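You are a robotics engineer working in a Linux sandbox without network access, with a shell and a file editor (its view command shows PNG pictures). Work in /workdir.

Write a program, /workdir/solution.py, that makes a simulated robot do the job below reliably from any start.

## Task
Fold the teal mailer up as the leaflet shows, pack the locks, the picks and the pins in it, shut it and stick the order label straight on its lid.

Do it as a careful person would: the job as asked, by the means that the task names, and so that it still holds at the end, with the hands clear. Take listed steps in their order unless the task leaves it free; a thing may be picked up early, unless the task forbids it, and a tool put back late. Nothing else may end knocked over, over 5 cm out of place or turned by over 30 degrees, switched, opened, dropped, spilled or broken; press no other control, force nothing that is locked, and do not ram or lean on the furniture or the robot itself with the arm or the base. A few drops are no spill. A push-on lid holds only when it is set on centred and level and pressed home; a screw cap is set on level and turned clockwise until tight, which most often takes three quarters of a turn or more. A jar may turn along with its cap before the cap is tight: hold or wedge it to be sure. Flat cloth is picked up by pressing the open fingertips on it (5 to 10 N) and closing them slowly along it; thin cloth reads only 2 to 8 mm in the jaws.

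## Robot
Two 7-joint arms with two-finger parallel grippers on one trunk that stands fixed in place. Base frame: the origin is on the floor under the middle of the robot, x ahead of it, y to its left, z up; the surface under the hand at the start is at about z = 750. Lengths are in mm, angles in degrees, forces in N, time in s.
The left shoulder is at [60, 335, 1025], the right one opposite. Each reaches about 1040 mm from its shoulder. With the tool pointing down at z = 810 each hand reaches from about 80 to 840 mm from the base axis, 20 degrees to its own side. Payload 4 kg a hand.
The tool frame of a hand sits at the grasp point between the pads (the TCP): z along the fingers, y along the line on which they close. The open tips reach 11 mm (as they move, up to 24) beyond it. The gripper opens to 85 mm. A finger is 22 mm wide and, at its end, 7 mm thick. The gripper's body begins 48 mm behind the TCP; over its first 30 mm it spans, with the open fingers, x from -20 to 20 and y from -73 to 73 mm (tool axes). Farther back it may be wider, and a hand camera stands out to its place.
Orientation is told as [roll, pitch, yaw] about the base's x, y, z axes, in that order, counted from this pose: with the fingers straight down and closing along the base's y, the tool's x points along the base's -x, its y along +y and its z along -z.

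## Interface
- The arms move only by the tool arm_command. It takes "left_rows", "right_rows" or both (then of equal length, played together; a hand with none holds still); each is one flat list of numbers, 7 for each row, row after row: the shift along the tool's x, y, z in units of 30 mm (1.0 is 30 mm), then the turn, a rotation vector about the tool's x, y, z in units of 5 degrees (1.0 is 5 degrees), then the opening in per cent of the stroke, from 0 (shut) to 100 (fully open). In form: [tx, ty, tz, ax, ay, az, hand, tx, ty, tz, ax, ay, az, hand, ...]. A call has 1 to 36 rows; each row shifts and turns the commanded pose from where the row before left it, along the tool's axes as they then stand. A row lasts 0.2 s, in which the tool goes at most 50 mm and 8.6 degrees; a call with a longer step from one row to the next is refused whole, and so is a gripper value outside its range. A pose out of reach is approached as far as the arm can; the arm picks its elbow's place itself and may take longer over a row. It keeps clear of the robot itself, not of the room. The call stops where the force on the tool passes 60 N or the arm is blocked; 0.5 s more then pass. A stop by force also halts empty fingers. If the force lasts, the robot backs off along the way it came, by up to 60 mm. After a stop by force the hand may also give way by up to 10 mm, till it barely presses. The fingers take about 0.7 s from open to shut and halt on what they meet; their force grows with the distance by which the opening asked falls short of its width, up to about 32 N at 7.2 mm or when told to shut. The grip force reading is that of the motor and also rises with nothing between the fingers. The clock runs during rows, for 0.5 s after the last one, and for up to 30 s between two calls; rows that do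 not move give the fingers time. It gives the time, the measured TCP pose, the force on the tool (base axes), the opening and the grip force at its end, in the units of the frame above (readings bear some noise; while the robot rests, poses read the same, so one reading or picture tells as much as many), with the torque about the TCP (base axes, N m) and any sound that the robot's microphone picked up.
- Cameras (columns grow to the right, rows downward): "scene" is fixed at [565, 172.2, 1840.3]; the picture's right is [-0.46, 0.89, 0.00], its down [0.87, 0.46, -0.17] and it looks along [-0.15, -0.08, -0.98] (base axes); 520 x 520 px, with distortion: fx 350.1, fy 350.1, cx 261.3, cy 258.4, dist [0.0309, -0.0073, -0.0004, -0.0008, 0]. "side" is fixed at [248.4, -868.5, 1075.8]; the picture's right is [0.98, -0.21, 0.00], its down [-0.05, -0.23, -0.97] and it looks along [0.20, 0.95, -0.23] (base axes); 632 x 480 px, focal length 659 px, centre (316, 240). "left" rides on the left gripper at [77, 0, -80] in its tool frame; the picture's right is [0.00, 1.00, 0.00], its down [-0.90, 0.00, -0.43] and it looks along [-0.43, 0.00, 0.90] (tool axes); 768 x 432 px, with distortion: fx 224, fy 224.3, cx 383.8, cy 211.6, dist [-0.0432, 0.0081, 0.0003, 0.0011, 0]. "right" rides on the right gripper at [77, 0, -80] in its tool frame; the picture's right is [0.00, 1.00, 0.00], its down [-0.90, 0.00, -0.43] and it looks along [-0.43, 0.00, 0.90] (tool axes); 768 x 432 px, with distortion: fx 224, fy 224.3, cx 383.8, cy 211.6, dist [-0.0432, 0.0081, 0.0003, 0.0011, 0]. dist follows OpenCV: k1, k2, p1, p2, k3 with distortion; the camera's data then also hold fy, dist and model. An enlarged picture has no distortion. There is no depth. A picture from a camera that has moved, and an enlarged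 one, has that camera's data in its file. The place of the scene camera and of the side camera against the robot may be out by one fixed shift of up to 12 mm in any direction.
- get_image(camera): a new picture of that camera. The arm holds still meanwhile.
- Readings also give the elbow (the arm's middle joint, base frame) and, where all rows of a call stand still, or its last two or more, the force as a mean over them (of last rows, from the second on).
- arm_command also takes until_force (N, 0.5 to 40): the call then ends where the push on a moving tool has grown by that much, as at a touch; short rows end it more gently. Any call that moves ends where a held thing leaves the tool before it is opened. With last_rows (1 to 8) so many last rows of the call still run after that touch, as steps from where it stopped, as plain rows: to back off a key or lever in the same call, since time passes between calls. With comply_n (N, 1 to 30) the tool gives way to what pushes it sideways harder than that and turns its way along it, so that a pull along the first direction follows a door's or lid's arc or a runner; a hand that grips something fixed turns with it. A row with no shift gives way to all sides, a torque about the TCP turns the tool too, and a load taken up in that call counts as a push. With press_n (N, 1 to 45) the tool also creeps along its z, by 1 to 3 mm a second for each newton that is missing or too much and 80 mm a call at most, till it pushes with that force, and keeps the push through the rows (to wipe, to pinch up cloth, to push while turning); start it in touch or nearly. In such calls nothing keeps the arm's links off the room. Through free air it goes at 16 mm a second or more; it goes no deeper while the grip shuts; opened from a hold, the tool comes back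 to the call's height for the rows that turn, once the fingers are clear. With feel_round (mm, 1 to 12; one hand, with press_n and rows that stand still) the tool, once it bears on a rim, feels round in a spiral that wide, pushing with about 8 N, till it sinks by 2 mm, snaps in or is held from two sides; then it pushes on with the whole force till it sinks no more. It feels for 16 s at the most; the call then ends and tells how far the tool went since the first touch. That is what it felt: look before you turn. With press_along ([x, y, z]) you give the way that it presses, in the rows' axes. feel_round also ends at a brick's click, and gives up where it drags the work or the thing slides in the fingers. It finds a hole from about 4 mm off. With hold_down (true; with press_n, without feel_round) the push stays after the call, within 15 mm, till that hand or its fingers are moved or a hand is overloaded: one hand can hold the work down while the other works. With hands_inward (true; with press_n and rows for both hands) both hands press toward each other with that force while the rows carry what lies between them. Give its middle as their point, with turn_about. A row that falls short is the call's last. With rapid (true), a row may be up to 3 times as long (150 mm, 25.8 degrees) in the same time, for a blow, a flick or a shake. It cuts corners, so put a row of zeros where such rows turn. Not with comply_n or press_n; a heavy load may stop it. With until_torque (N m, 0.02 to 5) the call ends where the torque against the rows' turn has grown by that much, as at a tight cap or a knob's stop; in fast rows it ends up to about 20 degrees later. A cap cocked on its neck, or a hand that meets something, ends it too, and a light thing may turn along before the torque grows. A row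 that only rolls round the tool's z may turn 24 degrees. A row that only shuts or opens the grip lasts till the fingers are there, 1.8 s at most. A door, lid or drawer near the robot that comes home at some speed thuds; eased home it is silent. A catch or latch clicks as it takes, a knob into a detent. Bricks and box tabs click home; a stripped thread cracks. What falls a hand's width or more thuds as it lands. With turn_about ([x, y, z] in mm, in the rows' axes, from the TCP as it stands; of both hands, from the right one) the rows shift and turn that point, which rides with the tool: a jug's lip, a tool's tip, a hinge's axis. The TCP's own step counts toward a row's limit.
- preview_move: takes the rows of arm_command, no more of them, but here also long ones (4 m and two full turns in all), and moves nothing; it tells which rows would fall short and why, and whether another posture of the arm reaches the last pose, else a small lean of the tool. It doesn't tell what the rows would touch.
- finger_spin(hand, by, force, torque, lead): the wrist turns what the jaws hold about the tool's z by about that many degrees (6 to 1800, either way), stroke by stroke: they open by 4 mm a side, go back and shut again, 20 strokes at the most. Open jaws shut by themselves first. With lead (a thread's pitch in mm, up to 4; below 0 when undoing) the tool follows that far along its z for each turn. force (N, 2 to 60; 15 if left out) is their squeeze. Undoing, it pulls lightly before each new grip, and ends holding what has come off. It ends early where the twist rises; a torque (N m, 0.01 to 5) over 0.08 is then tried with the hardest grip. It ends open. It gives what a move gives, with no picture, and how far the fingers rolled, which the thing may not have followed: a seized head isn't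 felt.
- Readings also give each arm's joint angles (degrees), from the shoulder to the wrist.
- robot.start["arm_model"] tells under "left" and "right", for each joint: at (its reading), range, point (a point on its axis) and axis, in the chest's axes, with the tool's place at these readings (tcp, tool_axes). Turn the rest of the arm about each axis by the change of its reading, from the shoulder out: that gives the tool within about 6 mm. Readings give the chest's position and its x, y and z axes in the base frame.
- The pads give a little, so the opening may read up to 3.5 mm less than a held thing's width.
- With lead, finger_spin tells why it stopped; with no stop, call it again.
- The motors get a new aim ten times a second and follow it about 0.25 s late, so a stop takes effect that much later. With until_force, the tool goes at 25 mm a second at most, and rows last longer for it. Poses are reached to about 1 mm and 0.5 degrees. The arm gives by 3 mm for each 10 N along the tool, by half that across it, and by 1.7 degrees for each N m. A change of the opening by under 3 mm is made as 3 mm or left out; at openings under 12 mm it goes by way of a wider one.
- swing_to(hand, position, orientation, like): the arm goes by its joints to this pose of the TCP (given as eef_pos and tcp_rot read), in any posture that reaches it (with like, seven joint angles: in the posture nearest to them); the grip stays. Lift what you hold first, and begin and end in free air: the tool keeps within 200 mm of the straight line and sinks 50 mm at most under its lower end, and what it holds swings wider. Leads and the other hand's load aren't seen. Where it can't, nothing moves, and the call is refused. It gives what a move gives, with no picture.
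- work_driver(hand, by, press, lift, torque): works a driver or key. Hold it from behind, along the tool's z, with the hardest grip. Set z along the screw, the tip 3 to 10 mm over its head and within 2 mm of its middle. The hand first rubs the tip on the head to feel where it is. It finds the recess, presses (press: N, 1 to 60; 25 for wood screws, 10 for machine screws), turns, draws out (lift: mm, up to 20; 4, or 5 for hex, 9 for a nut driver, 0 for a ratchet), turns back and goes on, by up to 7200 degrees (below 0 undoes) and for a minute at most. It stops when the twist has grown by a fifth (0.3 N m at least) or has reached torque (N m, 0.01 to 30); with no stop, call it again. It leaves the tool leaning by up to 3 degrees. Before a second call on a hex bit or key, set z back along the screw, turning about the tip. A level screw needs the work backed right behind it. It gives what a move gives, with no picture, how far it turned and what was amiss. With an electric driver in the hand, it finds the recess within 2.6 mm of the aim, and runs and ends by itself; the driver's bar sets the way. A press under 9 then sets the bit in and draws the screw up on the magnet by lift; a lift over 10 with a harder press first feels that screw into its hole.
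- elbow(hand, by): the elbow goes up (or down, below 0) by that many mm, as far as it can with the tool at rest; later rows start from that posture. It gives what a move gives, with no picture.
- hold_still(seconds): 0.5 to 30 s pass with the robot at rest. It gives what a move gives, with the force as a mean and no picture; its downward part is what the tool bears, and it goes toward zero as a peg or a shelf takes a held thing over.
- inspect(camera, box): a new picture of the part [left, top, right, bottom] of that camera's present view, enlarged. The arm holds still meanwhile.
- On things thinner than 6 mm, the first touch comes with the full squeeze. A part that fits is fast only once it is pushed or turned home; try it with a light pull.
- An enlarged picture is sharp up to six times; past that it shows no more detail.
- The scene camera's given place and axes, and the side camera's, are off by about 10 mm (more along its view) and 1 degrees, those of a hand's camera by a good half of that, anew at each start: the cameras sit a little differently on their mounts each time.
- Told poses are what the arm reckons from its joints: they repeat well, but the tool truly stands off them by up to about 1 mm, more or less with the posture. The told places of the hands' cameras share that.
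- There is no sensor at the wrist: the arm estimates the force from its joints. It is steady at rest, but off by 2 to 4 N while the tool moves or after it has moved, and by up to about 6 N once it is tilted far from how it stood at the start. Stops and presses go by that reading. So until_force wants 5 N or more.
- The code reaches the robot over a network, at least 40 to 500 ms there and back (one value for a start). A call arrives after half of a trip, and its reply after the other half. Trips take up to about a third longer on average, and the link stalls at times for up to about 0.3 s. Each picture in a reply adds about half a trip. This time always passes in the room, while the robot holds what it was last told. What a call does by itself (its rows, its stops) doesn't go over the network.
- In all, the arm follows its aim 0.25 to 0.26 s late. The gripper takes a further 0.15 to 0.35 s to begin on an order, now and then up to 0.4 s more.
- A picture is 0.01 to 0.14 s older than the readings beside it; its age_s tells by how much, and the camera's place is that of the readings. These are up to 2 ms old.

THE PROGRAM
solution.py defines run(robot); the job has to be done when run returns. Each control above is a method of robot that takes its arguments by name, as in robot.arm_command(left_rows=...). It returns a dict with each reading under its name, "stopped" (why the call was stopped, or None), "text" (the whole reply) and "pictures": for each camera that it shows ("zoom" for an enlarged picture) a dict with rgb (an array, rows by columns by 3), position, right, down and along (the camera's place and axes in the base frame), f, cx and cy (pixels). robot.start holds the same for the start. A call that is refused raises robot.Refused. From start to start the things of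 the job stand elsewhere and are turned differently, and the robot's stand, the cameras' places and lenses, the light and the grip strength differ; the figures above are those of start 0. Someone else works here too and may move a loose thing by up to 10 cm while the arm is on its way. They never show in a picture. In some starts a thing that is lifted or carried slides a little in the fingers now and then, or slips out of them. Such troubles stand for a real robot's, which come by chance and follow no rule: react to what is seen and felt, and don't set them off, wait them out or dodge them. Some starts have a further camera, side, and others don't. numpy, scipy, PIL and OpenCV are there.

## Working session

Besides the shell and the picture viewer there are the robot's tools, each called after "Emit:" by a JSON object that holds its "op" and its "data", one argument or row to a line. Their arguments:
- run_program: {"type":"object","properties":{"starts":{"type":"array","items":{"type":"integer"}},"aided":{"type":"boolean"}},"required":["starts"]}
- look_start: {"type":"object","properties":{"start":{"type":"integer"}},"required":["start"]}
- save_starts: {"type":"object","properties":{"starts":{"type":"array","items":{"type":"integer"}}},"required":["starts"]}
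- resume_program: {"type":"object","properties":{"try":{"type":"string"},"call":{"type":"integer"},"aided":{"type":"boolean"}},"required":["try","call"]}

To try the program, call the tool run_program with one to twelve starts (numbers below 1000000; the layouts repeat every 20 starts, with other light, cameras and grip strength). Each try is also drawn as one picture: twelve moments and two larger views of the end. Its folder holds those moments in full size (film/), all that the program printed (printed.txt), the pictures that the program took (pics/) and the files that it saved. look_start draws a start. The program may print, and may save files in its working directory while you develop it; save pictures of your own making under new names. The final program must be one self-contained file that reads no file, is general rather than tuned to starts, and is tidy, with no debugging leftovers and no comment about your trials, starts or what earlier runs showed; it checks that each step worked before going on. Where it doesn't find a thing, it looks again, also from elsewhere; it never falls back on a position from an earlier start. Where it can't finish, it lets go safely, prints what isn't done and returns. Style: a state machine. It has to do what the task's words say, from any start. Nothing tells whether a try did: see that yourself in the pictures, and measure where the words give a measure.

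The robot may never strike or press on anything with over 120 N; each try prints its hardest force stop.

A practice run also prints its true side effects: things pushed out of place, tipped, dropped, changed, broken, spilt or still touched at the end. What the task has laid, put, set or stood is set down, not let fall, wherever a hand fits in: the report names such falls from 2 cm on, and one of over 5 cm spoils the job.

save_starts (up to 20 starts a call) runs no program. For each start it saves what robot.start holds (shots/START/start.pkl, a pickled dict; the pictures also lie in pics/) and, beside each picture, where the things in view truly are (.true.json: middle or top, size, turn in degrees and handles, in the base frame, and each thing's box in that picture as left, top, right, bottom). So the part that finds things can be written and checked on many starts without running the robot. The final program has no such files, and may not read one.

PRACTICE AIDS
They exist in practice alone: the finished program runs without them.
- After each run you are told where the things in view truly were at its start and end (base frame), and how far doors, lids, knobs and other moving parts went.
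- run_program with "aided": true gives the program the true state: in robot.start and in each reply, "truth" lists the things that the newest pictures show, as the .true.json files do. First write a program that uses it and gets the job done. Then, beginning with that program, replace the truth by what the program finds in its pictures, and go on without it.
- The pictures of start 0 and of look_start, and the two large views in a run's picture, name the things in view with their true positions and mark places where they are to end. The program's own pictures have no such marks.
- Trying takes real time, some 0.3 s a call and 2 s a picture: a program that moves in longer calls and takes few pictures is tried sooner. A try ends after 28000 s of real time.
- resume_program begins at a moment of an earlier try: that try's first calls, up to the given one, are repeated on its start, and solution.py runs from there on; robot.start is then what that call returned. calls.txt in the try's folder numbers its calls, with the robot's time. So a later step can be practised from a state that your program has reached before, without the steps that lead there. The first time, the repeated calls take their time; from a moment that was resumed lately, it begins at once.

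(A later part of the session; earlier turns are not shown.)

```bash
cd /workdir; ls; ls src dev; wc -l src/*.py; cat src/a_base.py src/b_arms.py
```

```text
__pycache__
dev
pics
runs
shots
solution.py
src
start0
dev:
e1.py
e2.py
e3.py
e4.py
e5.py
e6.py
e7.py
fitk.py
hook.py
jl.py
layouts.pkl
lib0.py
log.sh
m1.py
mk.py
mk2.py
mock.py
off.py
sheet.py
show.py
st.py
st_old.py
vis.py

src:
a_base.py
b_arms.py
c_sight.py
d_job.py
e_fold.py
f_pack.py
g_shut.py
h_label.py
z_run.py
  105 src/a_base.py
  189 src/b_arms.py
  322 src/c_sight.py
  173 src/d_job.py
  275 src/e_fold.py
   73 src/f_pack.py
  111 src/g_shut.py
   66 src/h_label.py
   82 src/z_run.py
 1396 total
"""Fold the teal mailer, pack it, shut it and label it with a two-armed robot.

The job is a state machine (class Job). Things are found by fitting their outlines to
the hand cameras' pictures (class Sight); the arms are driven by fingertip goals (class Arms).

Most goals are given in the mailer's own frame: the origin lies on the bench under the
middle of its floor, u runs to the right, v toward the lid and w up. Lengths are in mm,
angles in degrees, forces in N. `side` is +1 for the right and -1 for the left.
"""
import math
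from collections import Counter, namedtuple
from functools import partial

import cv2
import numpy as np
from scipy.optimize import least_squares
from scipy.spatial.transform import Rotation

U, V, W = np.eye(3)
BENCH_Z = 750.0
LEFT, RIGHT = -1, 1
HAND = {LEFT: "left", RIGHT: "right"}


class Setback(Exception):
    """A step did not go as it should; `redo` names an earlier state to go back to."""

    def __init__(self, what, redo=None):
        super().__init__(what)
        self.redo = redo


# ---------------------------------------------------------------- geometry

def sin(degrees):
    return math.sin(math.radians(degrees))


def cos(degrees):
    return math.cos(math.radians(degrees))


def bearing(vector):
    return math.degrees(math.atan2(vector[1], vector[0]))


def wrap(degrees, period=360.0):
    return (degrees + period / 2) % period - period / 2


def vec(*parts):
    return np.array(parts, float)


def unit(vector):
    return np.asarray(vector, float) / np.linalg.norm(vector)


def spin(rotvec):
    return cv2.Rodrigues(np.array(rotvec, float))[0]


def turn(axis, degrees):
    return spin(unit(axis) * math.radians(degrees))


def rotvec(matrix):
    return Rotation.from_matrix(matrix).as_rotvec()


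def ramp(at, *keys):
    """Piecewise linear function through the (argument, value) keys."""
    return float(np.interp(at, *zip(*keys)))


def leaning(to_u, to_v, camera):
    """Tool axes of a hand that leans by so many degrees toward +u and +v, its camera toward `camera`."""
    lean = math.hypot(to_u, to_v)
    z = -W * cos(lean) - (unit([to_u, to_v, 0]) * sin(lean) if lean else 0)
    x = unit(camera - z * (z @ camera))
    return np.column_stack([x, np.cross(z, x), z])


class Frame:
    """An upright frame on the bench; yaw is the bearing of its u axis."""

    def __init__(self, x, y, z, yaw):
        self.origin, self.yaw, self.axes = vec(x, y, z), yaw, turn(W, yaw)

    def to_base(self, points):
        return self.origin + np.asarray(points, float) @ self.axes.T

    def to_local(self, points):
        return (np.asarray(points, float) - self.origin) @ self.axes

    def moved(self, shift, by=0.0):
        return Frame(*self.to_base(shift), self.yaw + by)

    def aim_to_base(self, aim):
        return Aim(self.to_base(aim.tip), self.axes @ aim.axes, aim.gap, self.axes @ aim.push)

    def aim_to_local(self, aim):
        return Aim(self.to_local(aim.tip), self.axes.T @ aim.axes, aim.gap, self.axes.T @ aim.push)


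# ---------------------------------------------------------------- arms

# A goal for the middle of the fingertips: place, tool axes, gap of the jaws, force to exert.
Aim = namedtuple("Aim", "tip axes gap push", defaults=(0.0, np.zeros(3)))
# A commanded pose of the TCP in the base frame.
Pose = namedtuple("Pose", "tcp axes gap")

BASE = Frame(0, 0, 0, 0)
STROKE = 85.0
FINGERS_DOWN = np.diag([-1.0, 1.0, -1.0])
SHOULDER = {LEFT: vec(60, 335, 1025), RIGHT: vec(60, -335, 1025)}
UPPER_ARM, FOREARM, WRIST_TO_TCP = 421.0, 314.0, 310.0
WRIST_SPAN = (255.0, 725.0)
MAX_ROWS, MAX_SHIFT, MAX_TURN = 36, 45.0, 8.0


def finger_reach(gap):
    """How far the fingertips stand beyond the TCP; they advance on an arc as they shut."""
    return math.sqrt(57.5 ** 2 - (gap / 2 - 5.5) ** 2) - 33.0


def half_breadth(axes, direction):
    """How far the shut fingertips reach from their middle in that direction."""
    return 11 * abs(direction @ axes[:, 0]) + 7 * abs(direction @ axes[:, 1])


def aims_with(axes, gap=0.0):
    """A function that makes an aim from u, v, w and, if given, the three parts of a force."""
    return lambda u, v, w, *force: Aim(vec(u, v, w), axes, gap, vec(*force or (0, 0, 0)))


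def regapped(aim, gap):
    """The aim that leaves the hand where it is and only changes the gap."""
    return aim._replace(tip=aim.tip + aim.axes[:, 2] * (finger_reach(gap) - finger_reach(aim.gap)), gap=gap)


def shifted(aim, shift):
    return aim._replace(tip=aim.tip + shift)


def drawn_back(aim, by):
    return shifted(aim, -by * aim.axes[:, 2])


def pushing(aim, force):
    return aim._replace(push=np.asarray(force, float))


class Arms:
    """Turns fingertip goals into rows for arm_command and keeps track of the commanded poses."""

    def __init__(self, robot):
        self.robot, self.reply, self.clicks = robot, robot.start, 0
        self.poses = {side: self.measured(side) for side in HAND}

    def reading(self, side, name):
        return self.reply[f"{HAND[side]}_{name}"]

    def measured(self, side):
        axes = Rotation.from_euler("xyz", self.reading(side, "tcp_rot"), degrees=True).as_matrix() @ FINGERS_DOWN
        return Pose(vec(*self.reading(side, "eef_pos")), axes, min(max(self.reading(side, "opening"), 0.0), STROKE))

    def now(self, side):
        """The aim at which the hand really stands, whatever it pushes on."""
        pose = self.measured(side)
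        return Aim(pose.tcp + pose.axes[:, 2] * finger_reach(pose.gap), pose.axes, pose.gap)

    @staticmethod
    def pose(side, aim):
        """The pose to command: the aim, plus what the arm will give under the aim's push."""
        along = aim.axes[:, 2]
        tcp = aim.tip - along * finger_reach(aim.gap)
        shoulder, wrist = SHOULDER[side], tcp - WRIST_TO_TCP * along
        span, out = np.clip(np.linalg.norm(wrist - shoulder), 150, 730), unit(wrist - shoulder)
        foot = (UPPER_ARM ** 2 - FOREARM ** 2 + span ** 2) / (2 * span)
        elbow = shoulder + out * foot + unit(W - out * out[2]) * math.sqrt(max(UPPER_ARM ** 2 - foot ** 2, 1))
        across = unit(np.cross(elbow - shoulder, wrist - elbow))
        joints = ((shoulder, W, 1030), (shoulder, across, 1030), (shoulder, unit(elbow - shoulder), 1030),
                  (elbow, across, 1030), (wrist, unit(wrist - elbow), 700),
                  (wrist, unit(np.cross(wrist - elbow, along) + 1e-6 * across), 700))
        give, twist = 0.15 * (aim.push + along * (along @ aim.push)), np.zeros(3)
        for place, axis, stiffness in joints:
            bend = axis * (axis @ np.cross(aim.tip - place, aim.push)) / (1000 * stiffness)
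            give, twist = give + np.cross(bend, tcp - place), twist + bend
        return Pose(tcp + give, spin(twist) @ aim.axes, aim.gap)

    @staticmethod
    def within_reach(side, pose):
        """Leans the hand about its fingertips where the wrist would come too near the shoulder, or too far from it."""
        reach, axes = finger_reach(pose.gap), pose.axes
        tip = pose.tcp + reach * axes[:, 2]
        for _ in range(12):
            span = np.linalg.norm(tip - (WRIST_TO_TCP + reach) * axes[:, 2] - SHOULDER[side])
            excess = span - np.clip(span, *WRIST_SPAN)
            if abs(excess) < 0.5:
                break
            axes = turn(V, -np.clip(excess / 6, -2, 2)) @ axes
        return Pose(tip - reach * axes[:, 2], axes, pose.gap)

    @staticmethod
    def lean_and_bearing(side, pose):
        """Splits the axes into a lean and the camera's bearing, counted so that the wrist does not wind up."""
        along = pose.axes[:, 2]
        axis = np.cross(-W, along)
        angle = math.atan2(np.linalg.norm(axis), -along[2])
        lean = unit(axis) * angle if angle > 1e-6 else np.zeros(3)
        outward = bearing(pose.tcp - SHOULDER[side])
        return lean, outward + wrap(bearing(spin(-lean) @ pose.axes[:, 0]) - outward)

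    def flight(self, side, end, z):
        """Poses that raise the fingertips to z, cross over to the end and only then sink to it."""
        def raised(pose):
            return pose._replace(tcp=pose.tcp + W * max(0, z - pose.tcp[2] - pose.axes[2, 2] * finger_reach(pose.gap)))
        first, last = raised(self.poses[side]), raised(end)
        (lean0, bearing0), (lean1, bearing1) = self.lean_and_bearing(side, first), self.lean_and_bearing(side, last)
        angle = math.degrees(np.linalg.norm(lean1 - lean0)) + abs(bearing1 - bearing0)
        count = max(3, math.ceil(np.linalg.norm(last.tcp - first.tcp) / MAX_SHIFT), math.ceil(angle / MAX_TURN))
        crossing = [Pose(first.tcp + (last.tcp - first.tcp) * t, spin(lean0 + (lean1 - lean0) * t)
                         @ turn(W, bearing0 + (bearing1 - bearing0) * t + 180) @ FINGERS_DOWN, end.gap)
                    for t in np.arange(1, count + 1) / count]
        return [first, *crossing, end]

    @staticmethod
    def row_count(start, end, step):
        angle = math.degrees(np.linalg.norm(rotvec(start.axes.T @ end.axes)))
        return max(1, math.ceil(np.linalg.norm(end.tcp - start.tcp) / step - 1e-6), math.ceil(angle / MAX_TURN - 1e-6))

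    @staticmethod
    def line(start, end, count):
        by = rotvec(start.axes.T @ end.axes)
        return [Pose(start.tcp + (end.tcp - start.tcp) * t, start.axes @ spin(by * t), end.gap)
                for t in np.arange(1, count + 1) / count]

    @staticmethod
    def rows(start, path):
        rows = []
        for pose in path:
            rows += [*(start.axes.T @ (pose.tcp - start.tcp) / 30), *(np.degrees(rotvec(start.axes.T @ pose.axes)) / 5),
                     min(max(100 * pose.gap / STROKE, 0), 100)]
            start = pose
        return [round(float(number), 7) for number in rows]

    def play(self, routes, step=MAX_SHIFT):
        """Takes each hand along straight lines through its poses, in step with the other."""
        paths, now = {side: [] for side in routes}, self.poses
        for index in range(max(map(len, routes.values()))):
            goals = {side: self.within_reach(side, route[min(index, len(route) - 1)]) for side, route in routes.items()}
            count = max(self.row_count(now[side], goal, step) for side, goal in goals.items())
            for side, goal in goals.items():
                paths[side] += self.line(now[side], goal, count)
            now = goals
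        for first in range(0, max(map(len, paths.values())), MAX_ROWS):
            self.command({side: path[first:first + MAX_ROWS] for side, path in paths.items()})

    def command(self, paths):
        """One call of arm_command; raises Setback if it is cut short."""
        self.reply = self.robot.arm_command(**{HAND[side] + "_rows": self.rows(self.poses[side], path)
                                               for side, path in paths.items()})
        self.clicks += "click" in self.reply["text"]
        trouble = self.reply["stopped"] or ("out of reach" in self.reply["text"] and "a pose is out of reach")
        for side, path in paths.items():
            self.poses[side] = self.measured(side)._replace(gap=self.poses[side].gap) if trouble else path[-1]
        if trouble:
            raise Setback(trouble)

    def move(self, frame, routes, step=MAX_SHIFT):
        """Takes each hand through its aims, by at most `step` in a row."""
        self.play({side: [self.pose(side, frame.aim_to_base(aim)) for aim in route] for side, route in routes.items()}, step)

    def fly(self, frame, aims, height):
        """Takes each hand through free air, with its fingertips at least so high over the bench, to its aim."""
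        self.play({side: self.flight(side, self.pose(side, frame.aim_to_base(aim)), BENCH_Z + height)
                   for side, aim in aims.items()})

    def unwind(self, height):
        """Lifts both hands and rolls the last joints to the middle of their range."""
        routes = {}
        for side, start in self.poses.items():
            model = self.robot.start["arm_model"][HAND[side]]
            roll = -np.sign(np.dot(model["axis"][6], model["tool_axes"][2])) * self.reading(side, "joint angles")[6]
            top = start.tcp + W * max(0, BENCH_Z + height - start.tcp[2])
            routes[side] = [Pose(top, start.axes @ turn(W, roll * share), STROKE) for share in (0, 0.5, 1)]
        self.play(routes)

    def wait(self, seconds):
        self.reply = self.robot.hold_still(seconds=seconds)
        self.clicks += "click" in self.reply["text"]
```

```bash
cd /workdir; cat src/d_job.py src/e_fold.py
```

```text
# ---------------------------------------------------------------- the job

AHEAD = -90.0  # yaw of a frame whose v axis points away from the robot
BLANK_MIDDLE = vec(0, 74, 0)
WALL_V, WALL_U, WALL_HEIGHT = 51.5, 85.3, 55.5
LABEL_TO_BLANK = vec(-322, 62, 0)  # from the label on its feeder to where the blank's middle has room all round
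FEEDER_HEIGHT, BOARD_HEIGHT = 75.0, 9.0
# Colour, size and place (u) in the box of each of the goods.
GOODS = {"locks": ("blue", (58, 36, 16), -47), "picks": ("red", (56, 38, 16), 39), "pins": ("yellow", (60, 32, 16), -5)}
EASY_X = 440.0  # how far ahead of the robot both arms reach all round the mailer

# A hand's hold on the mailer and its way out (both in the base frame), and the angles that flaps then spring to.
Hold = namedtuple("Hold", "aim way_out springs")


def under(edge):
    """Where the fingertips go to carry a raised edge on their side."""
    return vec(edge[0], edge[1], max(edge[2] - 14, 4))


def resting(axes):
    """The height of the fingertips' middle when they rest on flat card."""
    return CARD + half_breadth(axes, W)


class Worker:
    """What all steps share: the arms, the eyes and what is known of the mailer."""

    def __init__(self, robot):
        self.robot, self.arms, self.sight = robot, Arms(robot), Sight(robot)
        self.box = Thing("mailer", "teal", mailer_panels(), CARD)
        self.label = Thing("label", "bright", {"face": Panel(mirrored([(45, -33), (45, 33)]))}, spacing=4)
        self.goods = {name: Thing(name, colour, block_panels(*size), spacing=4, folded=-90.0)
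                      for name, (colour, size, _) in GOODS.items()}
        self.holds, self.loads = {}, {}  # loads: where a hand took the thing that it carries
        self.attempt, self.place = 0, None

    def move(self, routes, step=MAX_SHIFT):
        self.arms.move(self.box.frame, routes, step)

    def fly(self, aims, height=110):
        self.arms.fly(self.box.frame, aims, height)

    def tip(self, side):
        return self.box.frame.to_local(self.arms.now(side).tip)

    def angle(self, flap):
        return self.box.state[flap]

    def keep(self, side, aim, way_out, **springs):
        frame = self.box.frame
        self.holds[side] = Hold(frame.aim_to_base(aim), [frame.aim_to_base(step) for step in way_out], springs)

    def held(self, side):
        return self.box.frame.aim_to_local(self.holds[side].aim)

    def let_go(self, side):
        if side in self.holds:
            hold = self.holds.pop(side)
            self.box.state.update(hold.springs)
            self.arms.move(BASE, {side: hold.way_out}, 20)

    def check_grip(self, side, what, low=1.0, high=7.0):
        if not low < self.arms.reading(side, "opening") < high:
            raise Setback(f"the fingers do not hold the {what}")

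    def slide(self, side, aim, shift):
        """Slides the mailer over the bench with the hand that presses or grips it at the aim."""
        if np.linalg.norm(shift) > 5:
            self.move({side: [aim, shifted(aim, shift)]}, 10)
            self.box.frame = self.box.frame.moved(shift)

    def feel(self, side, aim, others=None):
        """Pushes the fingertips on what should be at the aim and returns how far off it really is."""
        offset, pushed = np.zeros(3), np.abs(aim.push) > 0.1
        for _ in range(4):
            self.move({side: [shifted(aim, offset)], **(others or {})}, 4)
            miss = (self.tip(side) - aim.tip - offset) * pushed
            offset = offset + miss
            if np.linalg.norm(offset) > 7:
                break
            if np.abs(miss).max() < 0.6:
                return offset
        raise Setback("the fingers did not meet the card where it was seen")

    def look(self, height=150):
        """Pictures from the free hands, which go up beside the mailer for that."""
        stances = {side: Aim(vec(165 * side, -40, height), leaning(35 * side, 0, -side * U), STROKE)
                   for side in HAND if side not in self.holds and side not in self.loads}
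        self.arms.fly(Frame(*self.box.frame.origin, AHEAD), stances, height)
        return [self.sight.view(HAND[side]) for side in stances]

    def observe(self, expected=None):
        """Finds the mailer anew, and the angles of the flaps that should now stand about as expected."""
        box, expected = self.box, expected or {}
        box.state.update(expected)
        bent = {flap: 4 for flap in list(box.panels)[1:] if abs(box.state[flap]) > 3}
        doubts = {"x": 5, "y": 5, "yaw": 3, **bent, **dict.fromkeys(expected, 8)}
        before, views = dict(box.state), self.look()
        for radius, swing in ((0, 0), (30, 20), (130, 48)):
            box.state.update(before)
            if radius:
                self.sight.search(box, views, radius, np.arange(-swing, swing + 1, 4), 3 + radius / 40)
            for flap, angle in [*expected.items()] * 2:
                self.sight.scan(box, views, flap, np.arange(min(angle - 30, 0), max(angle + 50, 100), 5), angle)
            if self.sight.fit(box, views, doubts, (8, 4, 2)) > 0.45:
                return
        box.state.update(before)
        raise Setback("the mailer is not in sight")

    def check(self, flap, low, high):
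        if not low <= self.angle(flap) <= high:
            raise Setback(f"the {flap} flap stands at {self.angle(flap):.0f} degrees")


class Finder(Worker):
    """Finding the blank and the label, and putting the blank where it can be worked on."""

    def find_blank(self):
        """Fits the flat blank to views from several sides, which also shows how the cameras sit on the hands."""
        pictures = self.robot.start if self.attempt == 0 else self.robot.get_image(camera="scene")
        views = [self.sight.view(camera, pictures) for camera in self.sight.mounts if camera in pictures["pictures"]]
        middle = Frame(*self.sight.densest(views, "teal", BENCH_Z), AHEAD)
        self.arms.unwind(320)
        views = []
        for u, v, w, lean, camera in ((150, 0, 240 + 30 * self.attempt, 0, V), (130, -30, 140, 0, U), (150, -30, 120, 35, -U)):
            self.arms.fly(middle, {side: Aim(vec(u * side, v, w), leaning(lean * side, 0, camera * (side, 1, 1)), STROKE)
                                   for side in HAND}, w)
            views += [self.sight.view(hand) for hand in HAND.values()]
        self.box.frame = Frame(*self.sight.densest(views[:2], "teal", BENCH_Z), AHEAD).moved(-45 * V)
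        turns = np.arange(-48, 49, 4) if self.attempt == 0 else np.arange(-180, 180, 4)
        self.sight.search(self.box, views[:2], 70, turns, 7, 45 * V)
        if self.sight.fit(self.box, views, {"x": 20, "y": 20, "yaw": 10}, (12, 6, 3, 2), HAND.values()) < 0.55:
            raise Setback("the blank is not in sight")

    def find_label(self):
        """Looks for the label on its feeder, to the right of the blank."""
        middle = Frame(*self.box.frame.to_base(BLANK_MIDDLE), AHEAD)
        self.label.frame = middle.moved(FEEDER_HEIGHT * W - LABEL_TO_BLANK + 30 * U)
        self.locate_label(90 + 50 * self.attempt)
        self.place = Frame(*self.label.frame.origin[:2], BENCH_Z, self.label.frame.yaw).moved(LABEL_TO_BLANK - BLANK_MIDDLE)

    def locate_label(self, radius):
        frame, views = self.label.frame, []
        for u, lean in ((-20, 10), (110, 45)):
            self.arms.fly(frame, {RIGHT: Aim(vec(u + 50, 10, 30 + radius / 2), leaning(lean, 0, -U), STROKE)}, 150)
            views.append(self.sight.view("right"))
        self.sight.search(self.label, views, radius, np.arange(-9, 10, 3), 3)
        if self.sight.fit(self.label, views, {"x": 5, "y": 5, "z": 0.5, "yaw": 4}) < 0.5:
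            self.label.frame = frame
            raise Setback("the label is not in sight")

    def square_up(self):
        """Drags the blank to its working place with two fingers pressed on it."""
        upright = leaning(0, 0, V)
        finger = aims_with(upright)
        for _ in range(5):
            self.observe()
            start = self.box.frame
            shift = start.to_local(self.place.to_base(BLANK_MIDDLE)) - BLANK_MIDDLE
            twist = wrap(self.place.yaw - start.yaw)
            if np.linalg.norm(shift) < 6 and abs(twist) < 2:
                return
            self.fly({side: finger(110 * side, 30, 20) for side in HAND}, 60)
            pressed = {side: finger(110 * side, 30, resting(upright), 0, 0, -10) for side in HAND}
            self.move({side: [pressed[side]] for side in HAND}, 6)
            frames = [start.moved(BLANK_MIDDLE + shift * t, twist * t).moved(-BLANK_MIDDLE) for t in np.linspace(0, 1, 7)]
            self.arms.move(BASE, {side: [frame.aim_to_base(pressed[side]) for frame in frames] for side in HAND}, 8)
            self.box.frame = frames[-1]
            self.move({side: [finger(110 * side, 30, 30)] for side in HAND}, 15)
        raise Setback("the blank does not follow the fingers")


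class Folder(Finder):
    """Folding the blank up into an open box."""

    def lift_edge(self, side, axes, touch, inward, force, holder):
        """Jams the fingertips against a flap's cut edge and rises with it, while the other hand holds the blank.

        touch(angle) is the fingertips' place when the flap stands at that angle. Let go,
        the flap stays up a little; the fingers end on the bench, ready to get under it."""
        force *= 1 + 0.25 * self.attempt
        braced = {-side: [pushing(holder, holder.push - force * inward)]}
        offset = self.feel(side, Aim(touch(0) - 6 * inward, axes, 0, -3 * W))
        offset += self.feel(side, Aim(touch(0) + offset, axes, 0, force * inward - 3 * W), braced)
        rising = [Aim(touch(angle) + offset, axes, 0,
                      force * inward + W * ramp(angle, (0, -3), (3, force / 4), (20, 0), (45, -3))) for angle in range(0, 46, 3)]
        self.move({side: rising, **braced}, 4)
        outside = touch(0) + offset - 8 * inward
        self.move({side: [Aim(outside + W * touch(45)[2], axes), Aim(outside + 3 * W, axes)], -side: [holder]}, 12)

    def fold_front(self):
        """Raises the front wall and bends it well over, so that it springs back to upright."""
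        flat, upright = leaning(-40, 0, -U), leaning(0, 1, -V)
        holder, finger, low = aims_with(flat), aims_with(upright), resting(flat)

        def touch(angle):
            return vec(22, -WALL_V - 11 - 55 * cos(angle) - HALF * sin(angle), 53 * sin(angle))

        def behind(angle):
            if angle <= 90:
                return finger(*under(touch(angle)))
            force = ramp(angle, (134, 4), (144, 14))
            return finger(22, -WALL_V - 11 - HALF * sin(angle) - 42 * cos(angle), HALF - HALF * cos(angle) + 42 * sin(angle),
                          0, force * sin(angle), force * cos(angle))

        if self.angle("front") < 10:
            self.fly({LEFT: holder(30, -5, 25), RIGHT: finger(22, -124, 20)})
            self.move({LEFT: [holder(30, -5, low, 0, 0, -35)]}, 8)
            self.lift_edge(RIGHT, upright, touch, V, 13, holder(30, -5, low, 0, 0, -35))
            self.move({LEFT: [holder(30, -5, 20), holder(0, 32, 20)]}, 20)
        else:
            self.fly({LEFT: holder(0, 32, 20), RIGHT: finger(22, -125, 5)})
        self.move({LEFT: [holder(0, 32, low), holder(0, 32, low, 0, -3, -30)]}, 10)
        self.move({RIGHT: [behind(angle) for angle in (*range(15, 136, 8), 138, 141, 144, 147, 150, 152)]}, 10)
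        self.arms.wait(5 + 3 * self.attempt)
        self.move({RIGHT: [behind(angle) for angle in range(142, 64, -15)] + [finger(22, -110, 90)]}, 20)
        self.slide(LEFT, holder(0, 32, low, 0, 0, -12),
                   V * min(max(self.place.origin[0] - 55, EASY_X) - self.box.frame.origin[0], 0))
        self.move({LEFT: [holder(0, 32, 20), holder(-100, 32, 150)]})
        self.observe({"front": 88, "left front ear": -28, "right front ear": -28})
        self.check("front", 78, 110)

    def hold_floor(self):
        """Presses the floor to the bench with the right hand."""
        if RIGHT not in self.holds:
            axes = leaning(10, 0, U)
            aim = Aim(vec(-15, -1, resting(axes)), axes)
            self.fly({RIGHT: shifted(aim, 15 * W)})
            self.keep(RIGHT, pushing(aim, -30 * W), [shifted(aim, 20 * W), shifted(aim, vec(60, -10, 130))])
            self.move({RIGHT: [self.held(RIGHT)]}, 8)

    def crease_lid(self):
        """Lifts the lid by its left wing and pushes it upright, which leaves it standing open enough to be gripped."""
        outward = unit([-0.33, 0.944, 0])
        upright = leaning(*-outward[:2], outward)

        def touch(angle):
            return vec(-97, 107 + 87.3 * cos(angle) + HALF * sin(angle), 85 * sin(angle)) + 11 * outward

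        def behind(angle):
            return Aim(under(touch(angle)), leaning(-ramp(angle, (25, 0), (70, 20)), 0, outward))

        self.hold_floor()
        self.fly({LEFT: Aim(touch(0) + 7 * outward + 15 * W, upright)})
        if self.angle("lid") < 8:
            self.lift_edge(LEFT, upright, touch, -outward, 9, self.held(RIGHT))
        self.move({LEFT: [behind(angle) for angle in range(0, 105, 8)]}, 12)
        self.move({LEFT: [behind(80), behind(60), shifted(behind(50), vec(-20, 20, 80))]}, 25)
        self.observe({"lid": 45})
        self.check("lid", 25, 80)

    @staticmethod
    def on_lid(wall, lean, up=58.0, gap=0.0, push=(0, 0, 0)):
        """The left hand's grip on the lid's edge, for a back wall at that angle and a lid leaning back by `lean`."""
        tilt = turn(U, -lean)
        hinge = vec(0, WALL_V + WALL_HEIGHT * cos(wall), HALF + WALL_HEIGHT * sin(wall))
        return Aim(hinge + tilt @ (-68, 0, up), tilt @ leaning(-45, 0, U), gap, vec(*push))

    def grip_lid(self, wall):
        """Gathers the lid upright in the closing jaws, presses it on its hinge and returns how far up it they are."""
        seen = self.on_lid(self.angle("back"), 90 - self.angle("back") - self.angle("lid")).tip + (-10, -3, 3)
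        last = self.on_lid(wall, 0)

        def closing(share, gap):
            return self.on_lid(wall, wall / 2 * (1 - share), gap=gap)._replace(tip=seen + share * (last.tip - seen))

        self.fly({LEFT: drawn_back(shifted(closing(0, STROKE), -35 * U), 60)})
        self.move({LEFT: [closing(0, STROKE)]})
        self.move({LEFT: [closing(0.5, 55), closing(0.9, 23), closing(1, 14), last, last, last]}, 18)
        self.move({LEFT: [pushing(last, -20 * W)]}, 4)
        self.check_grip(LEFT, "lid")
        return 58 + self.tip(LEFT)[2] - last.tip[2]

    def keep_lid(self, lean, up):
        """Holds the back wall upright by the lid, which leans back out of the other hand's way."""
        slack = partial(self.on_lid, 72, 52, up)
        self.keep(LEFT, self.on_lid(88, lean, up, push=(0, -1, -16)),
                  [self.on_lid(88, lean, up), slack(), slack(34), slack(60), shifted(slack(60), -80 * U)], back=70, lid=-30)
        self.box.state.update(back=88, lid=2 - lean)
        self.move({LEFT: [self.held(LEFT)]}, 12)

    def hold_lid(self):
        if LEFT not in self.holds:
            self.hold_front()
            self.keep_lid(40, self.grip_lid(88))
        self.let_go(RIGHT)

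    def fold_back(self):
        """Grips the lid and uses it as a handle to raise the back wall and bend it well over."""
        def raising(wall):
            return self.on_lid(wall, ramp(wall, (first, 0), (first + 30, 0), (max(90, first + 40), 25), (135, 28)), up, push=(
                0, ramp(wall, (0, 0), (70, -3), (90, -4), (135, 2)), ramp(wall, (45, 1), (70, -8), (90, -18), (135, -15))))

        self.hold_floor()
        first = 0 if self.angle("back") < 25 else 88
        up = self.grip_lid(first)
        self.move({LEFT: [raising(wall) for wall in range(first + 2, 93, 9)]}, 10)
        self.let_go(RIGHT)
        self.move({LEFT: [raising(wall) for wall in (100, 110, 117, 123, 129, 133)]}, 10)
        self.arms.wait(3 + 2 * self.attempt)
        self.move({LEFT: [self.on_lid(wall, lean, up, push=(0, 0, -16)) for wall, lean in ((120, 34), (105, 42))]}, 10)
        self.keep_lid(52, up)
        self.observe({"back": 88})
        self.check("back", 78, 100)

    def pinch(self, side, aim, way_in, down):
        """Comes down over a wall with open jaws, shuts them on it and keeps it pressed to the bench."""
        spread = aim._replace(gap=38)
        self.fly({side: shifted(spread, way_in)})
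        self.move({side: [spread]}, 25)
        self.keep(side, pushing(aim, -down * W), [aim, regapped(aim, 38), shifted(spread, way_in)])
        self.move({side: [aim._replace(gap=21), aim, aim, aim, self.held(side)]}, 7)
        self.check_grip(side, "wall", high=13)

    def hold_front(self):
        if RIGHT not in self.holds:
            self.pinch(RIGHT, Aim(vec(45, -WALL_V, 20), leaning(12, 0, U)), vec(20, -4, 90), 4)
            self.box.state["front"] = 90

    def fold_ear(self, side, end):
        """Sweeps one ear of the front (end -1) or back (end +1) wall inward, far past square."""
        wall, lean, first = ("back", 40, 0) if end > 0 else ("front", 20, -25)
        axes = leaning(lean * side, 0, -end * side * U)
        up = vec(0, end * cos(self.angle(wall)), sin(self.angle(wall)))
        inward, outward = end * np.cross(U, up), side * U
        root = vec(85 * side, WALL_V * end, HALF) + up * (5 + 11 * sin(lean))

        def behind(angle):
            away = outward * sin(angle) - inward * cos(angle)
            tip = root + 33 * (outward * cos(angle) + inward * sin(angle)) + away * (HALF + half_breadth(axes, away))
            return Aim(vec(*tip[:2], max(tip[2], 6 + 11 * sin(lean))), axes)

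        start = shifted(behind(first), vec(4 * side, 16 * end, 0))
        self.fly({side: drawn_back(start, 110)})
        self.move({side: [start]})
        self.move({side: [behind(angle) for angle in np.linspace(first, 158, 14)]}, 14)
        self.arms.wait(3 + 2 * self.attempt)
        self.move({side: [behind(angle) for angle in (137, 116, 95, 75)] + [drawn_back(behind(75), 60)]}, 20)

    def fold_ears(self, side):
        """Folds both ears of a side in, while the other hand holds the box."""
        if side == RIGHT:
            self.hold_lid()
        else:
            self.hold_front()
            self.let_go(LEFT)
            self.observe({"back": 70, "lid": -30})
        ears = {1: HAND[side] + " back ear", -1: HAND[side] + " front ear"}
        for end, ear in ears.items():
            if self.angle(ear) < 70:
                self.fold_ear(side, end)
        self.observe(dict.fromkeys(ears.values(), 86))
        for ear in ears.values():
            self.check(ear, 70, 135)

    def raise_side(self, side):
        """Lifts a side flap's end, then grips it and pulls the outer wall upright; it springs back part way."""
        outer, top, inner = (f"{HAND[side]} {part}" for part in ("outer", "top", "inner"))
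        if side == LEFT:
            self.hold_front()
        else:
            self.hold_lid()
            self.observe()
        upright = leaning(-side, 0, -side * U)
        finger = aims_with(upright)

        def touch(angle):
            return vec(side * (158 + 57 * cos(angle) + HALF * sin(angle)), -25, 55 * sin(angle))

        def grip(u, w, gap=0):
            return Aim(vec(side * u, -12, w), leaning(0, 0, V), gap)

        def raising(wall, gap=0):
            return grip(88 + WALL_HEIGHT * cos(wall) + ramp(wall, (0, 4.6), (90, 0)), 26.5 + WALL_HEIGHT * sin(wall), gap)

        if self.angle(outer) < 25:
            self.fly({side: finger(221 * side, -25, 15)})
            if self.angle(outer) + self.angle(top) + self.angle(inner) < 12:
                self.lift_edge(side, upright, touch, -side * U, 6, pushing(self.held(-side), -14 * W))
            self.move({side: [finger(*under(touch(angle))) for angle in range(0, 97, 12)]}, 14)
            self.move({side: [finger(205 * side, -25, 42), finger(205 * side, -25, 80)]})
            self.fly({side: grip(175, 80, 64)}, 80)
            self.move({side: [grip(175, 26, 64)]})
            self.move({side: [grip(160, 26, 38), grip(149, 26, 13), *[grip(148, 26)] * 3]}, 8)
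            self.check_grip(side, "side flap")
            self.move({side: [raising(wall) for wall in range(10, 91, 10)]}, 11)
            self.move({side: [raising(70), raising(60, 42), raising(55, 60), grip(125, 115, 60)]}, 25)
            self.observe({outer: 42, top: 15, inner: 10})
        self.check(outer, 25, 80)

    def lock_side(self, side):
        """Squeezes the doubled wall and strokes it downward until its tab clicks into the floor's slot."""
        def astride(w, gap, force=0):
            return Aim(vec(side * WALL_U, -12, w), leaning(0, 0, V), gap, -force * W)

        clicks = self.arms.clicks
        for gap in (7.5, 6, 4.5):
            self.move({side: [astride(30, 14), regapped(astride(30, 14), gap)]})
            for _ in range(4):
                if self.tip(side)[2] > 15:
                    self.move({side: [astride(self.tip(side)[2], gap, 44)]}, 4)
            low = astride(self.tip(side)[2], gap)
            if self.arms.clicks > clicks:
                break
            self.move({side: [low, regapped(low, 14)]})
        self.move({side: [low, regapped(low, 38), astride(80, 38), regapped(astride(80, 38), 0), astride(66, 0)]})
        self.move({side: [astride(58, 0, 20)]}, 4)
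        self.move({side: [astride(90, 0)]})

    def roll_side(self, side):
        """Rolls a side flap over the ears between closing jaws and locks it."""
        outer, top, inner = (f"{HAND[side]} {part}" for part in ("outer", "top", "inner"))
        if side == RIGHT:
            self.hold_lid()
        else:
            self.pinch(RIGHT, Aim(vec(WALL_U, -12, 28), leaning(0, 0, V)), 60 * W, 8)
            self.observe()

        def jaws(lean, gap, u, w):
            """Open jaws whose outer pad ends at u, w."""
            return Aim(vec(side * (u - gap / 2 * cos(lean)), -12, w + gap / 2 * sin(lean)), leaning(side * lean, 0, V), gap)

        self.fly({side: jaws(30, 45, 215, 100)}, 125)
        self.move({side: [jaws(30, 45, 205, 50)]})
        self.move({side: [jaws(*key) for key in ((30, 45, 150, 48), (30, 45, 120, 47), (30, 45, 92, 46), (20, 42, 91, 40),
                                                 (10, 40, 91, 34), (0, 38, 91, 28), (0, 25, 92, 26), (0, 15, 91, 25))]}, 9)
        self.lock_side(side)
        self.let_go(-side)
        self.box.state.update({"back": 89, "front": 89, top: 90, inner: 90})
        self.observe({outer: 90, "lid": -30})
        if self.angle(outer) < 80:
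            self.box.state.update({top: 45, inner: 55})
            raise Setback(f"the {HAND[side]} wall did not lock")

    def make_room(self):
        """Slides the box away from the leaflet's stand, and from the robot if it is too near for the lid."""
        wanted = self.place.moved(vec(-50, np.clip(EASY_X - 30 - self.place.origin[0], -55, 55), 0))
        shift = self.box.frame.to_local(wanted.origin)
        if np.linalg.norm(shift) > 15:
            grip = Aim(vec(WALL_U, -12, 28), leaning(0, 0, V))
            self.pinch(RIGHT, grip, 60 * W, 0)
            self.slide(RIGHT, grip, shift)
            del self.holds[RIGHT]
            self.move({RIGHT: [regapped(grip, 38), shifted(regapped(grip, 38), 60 * W)]})
            self.observe()
```

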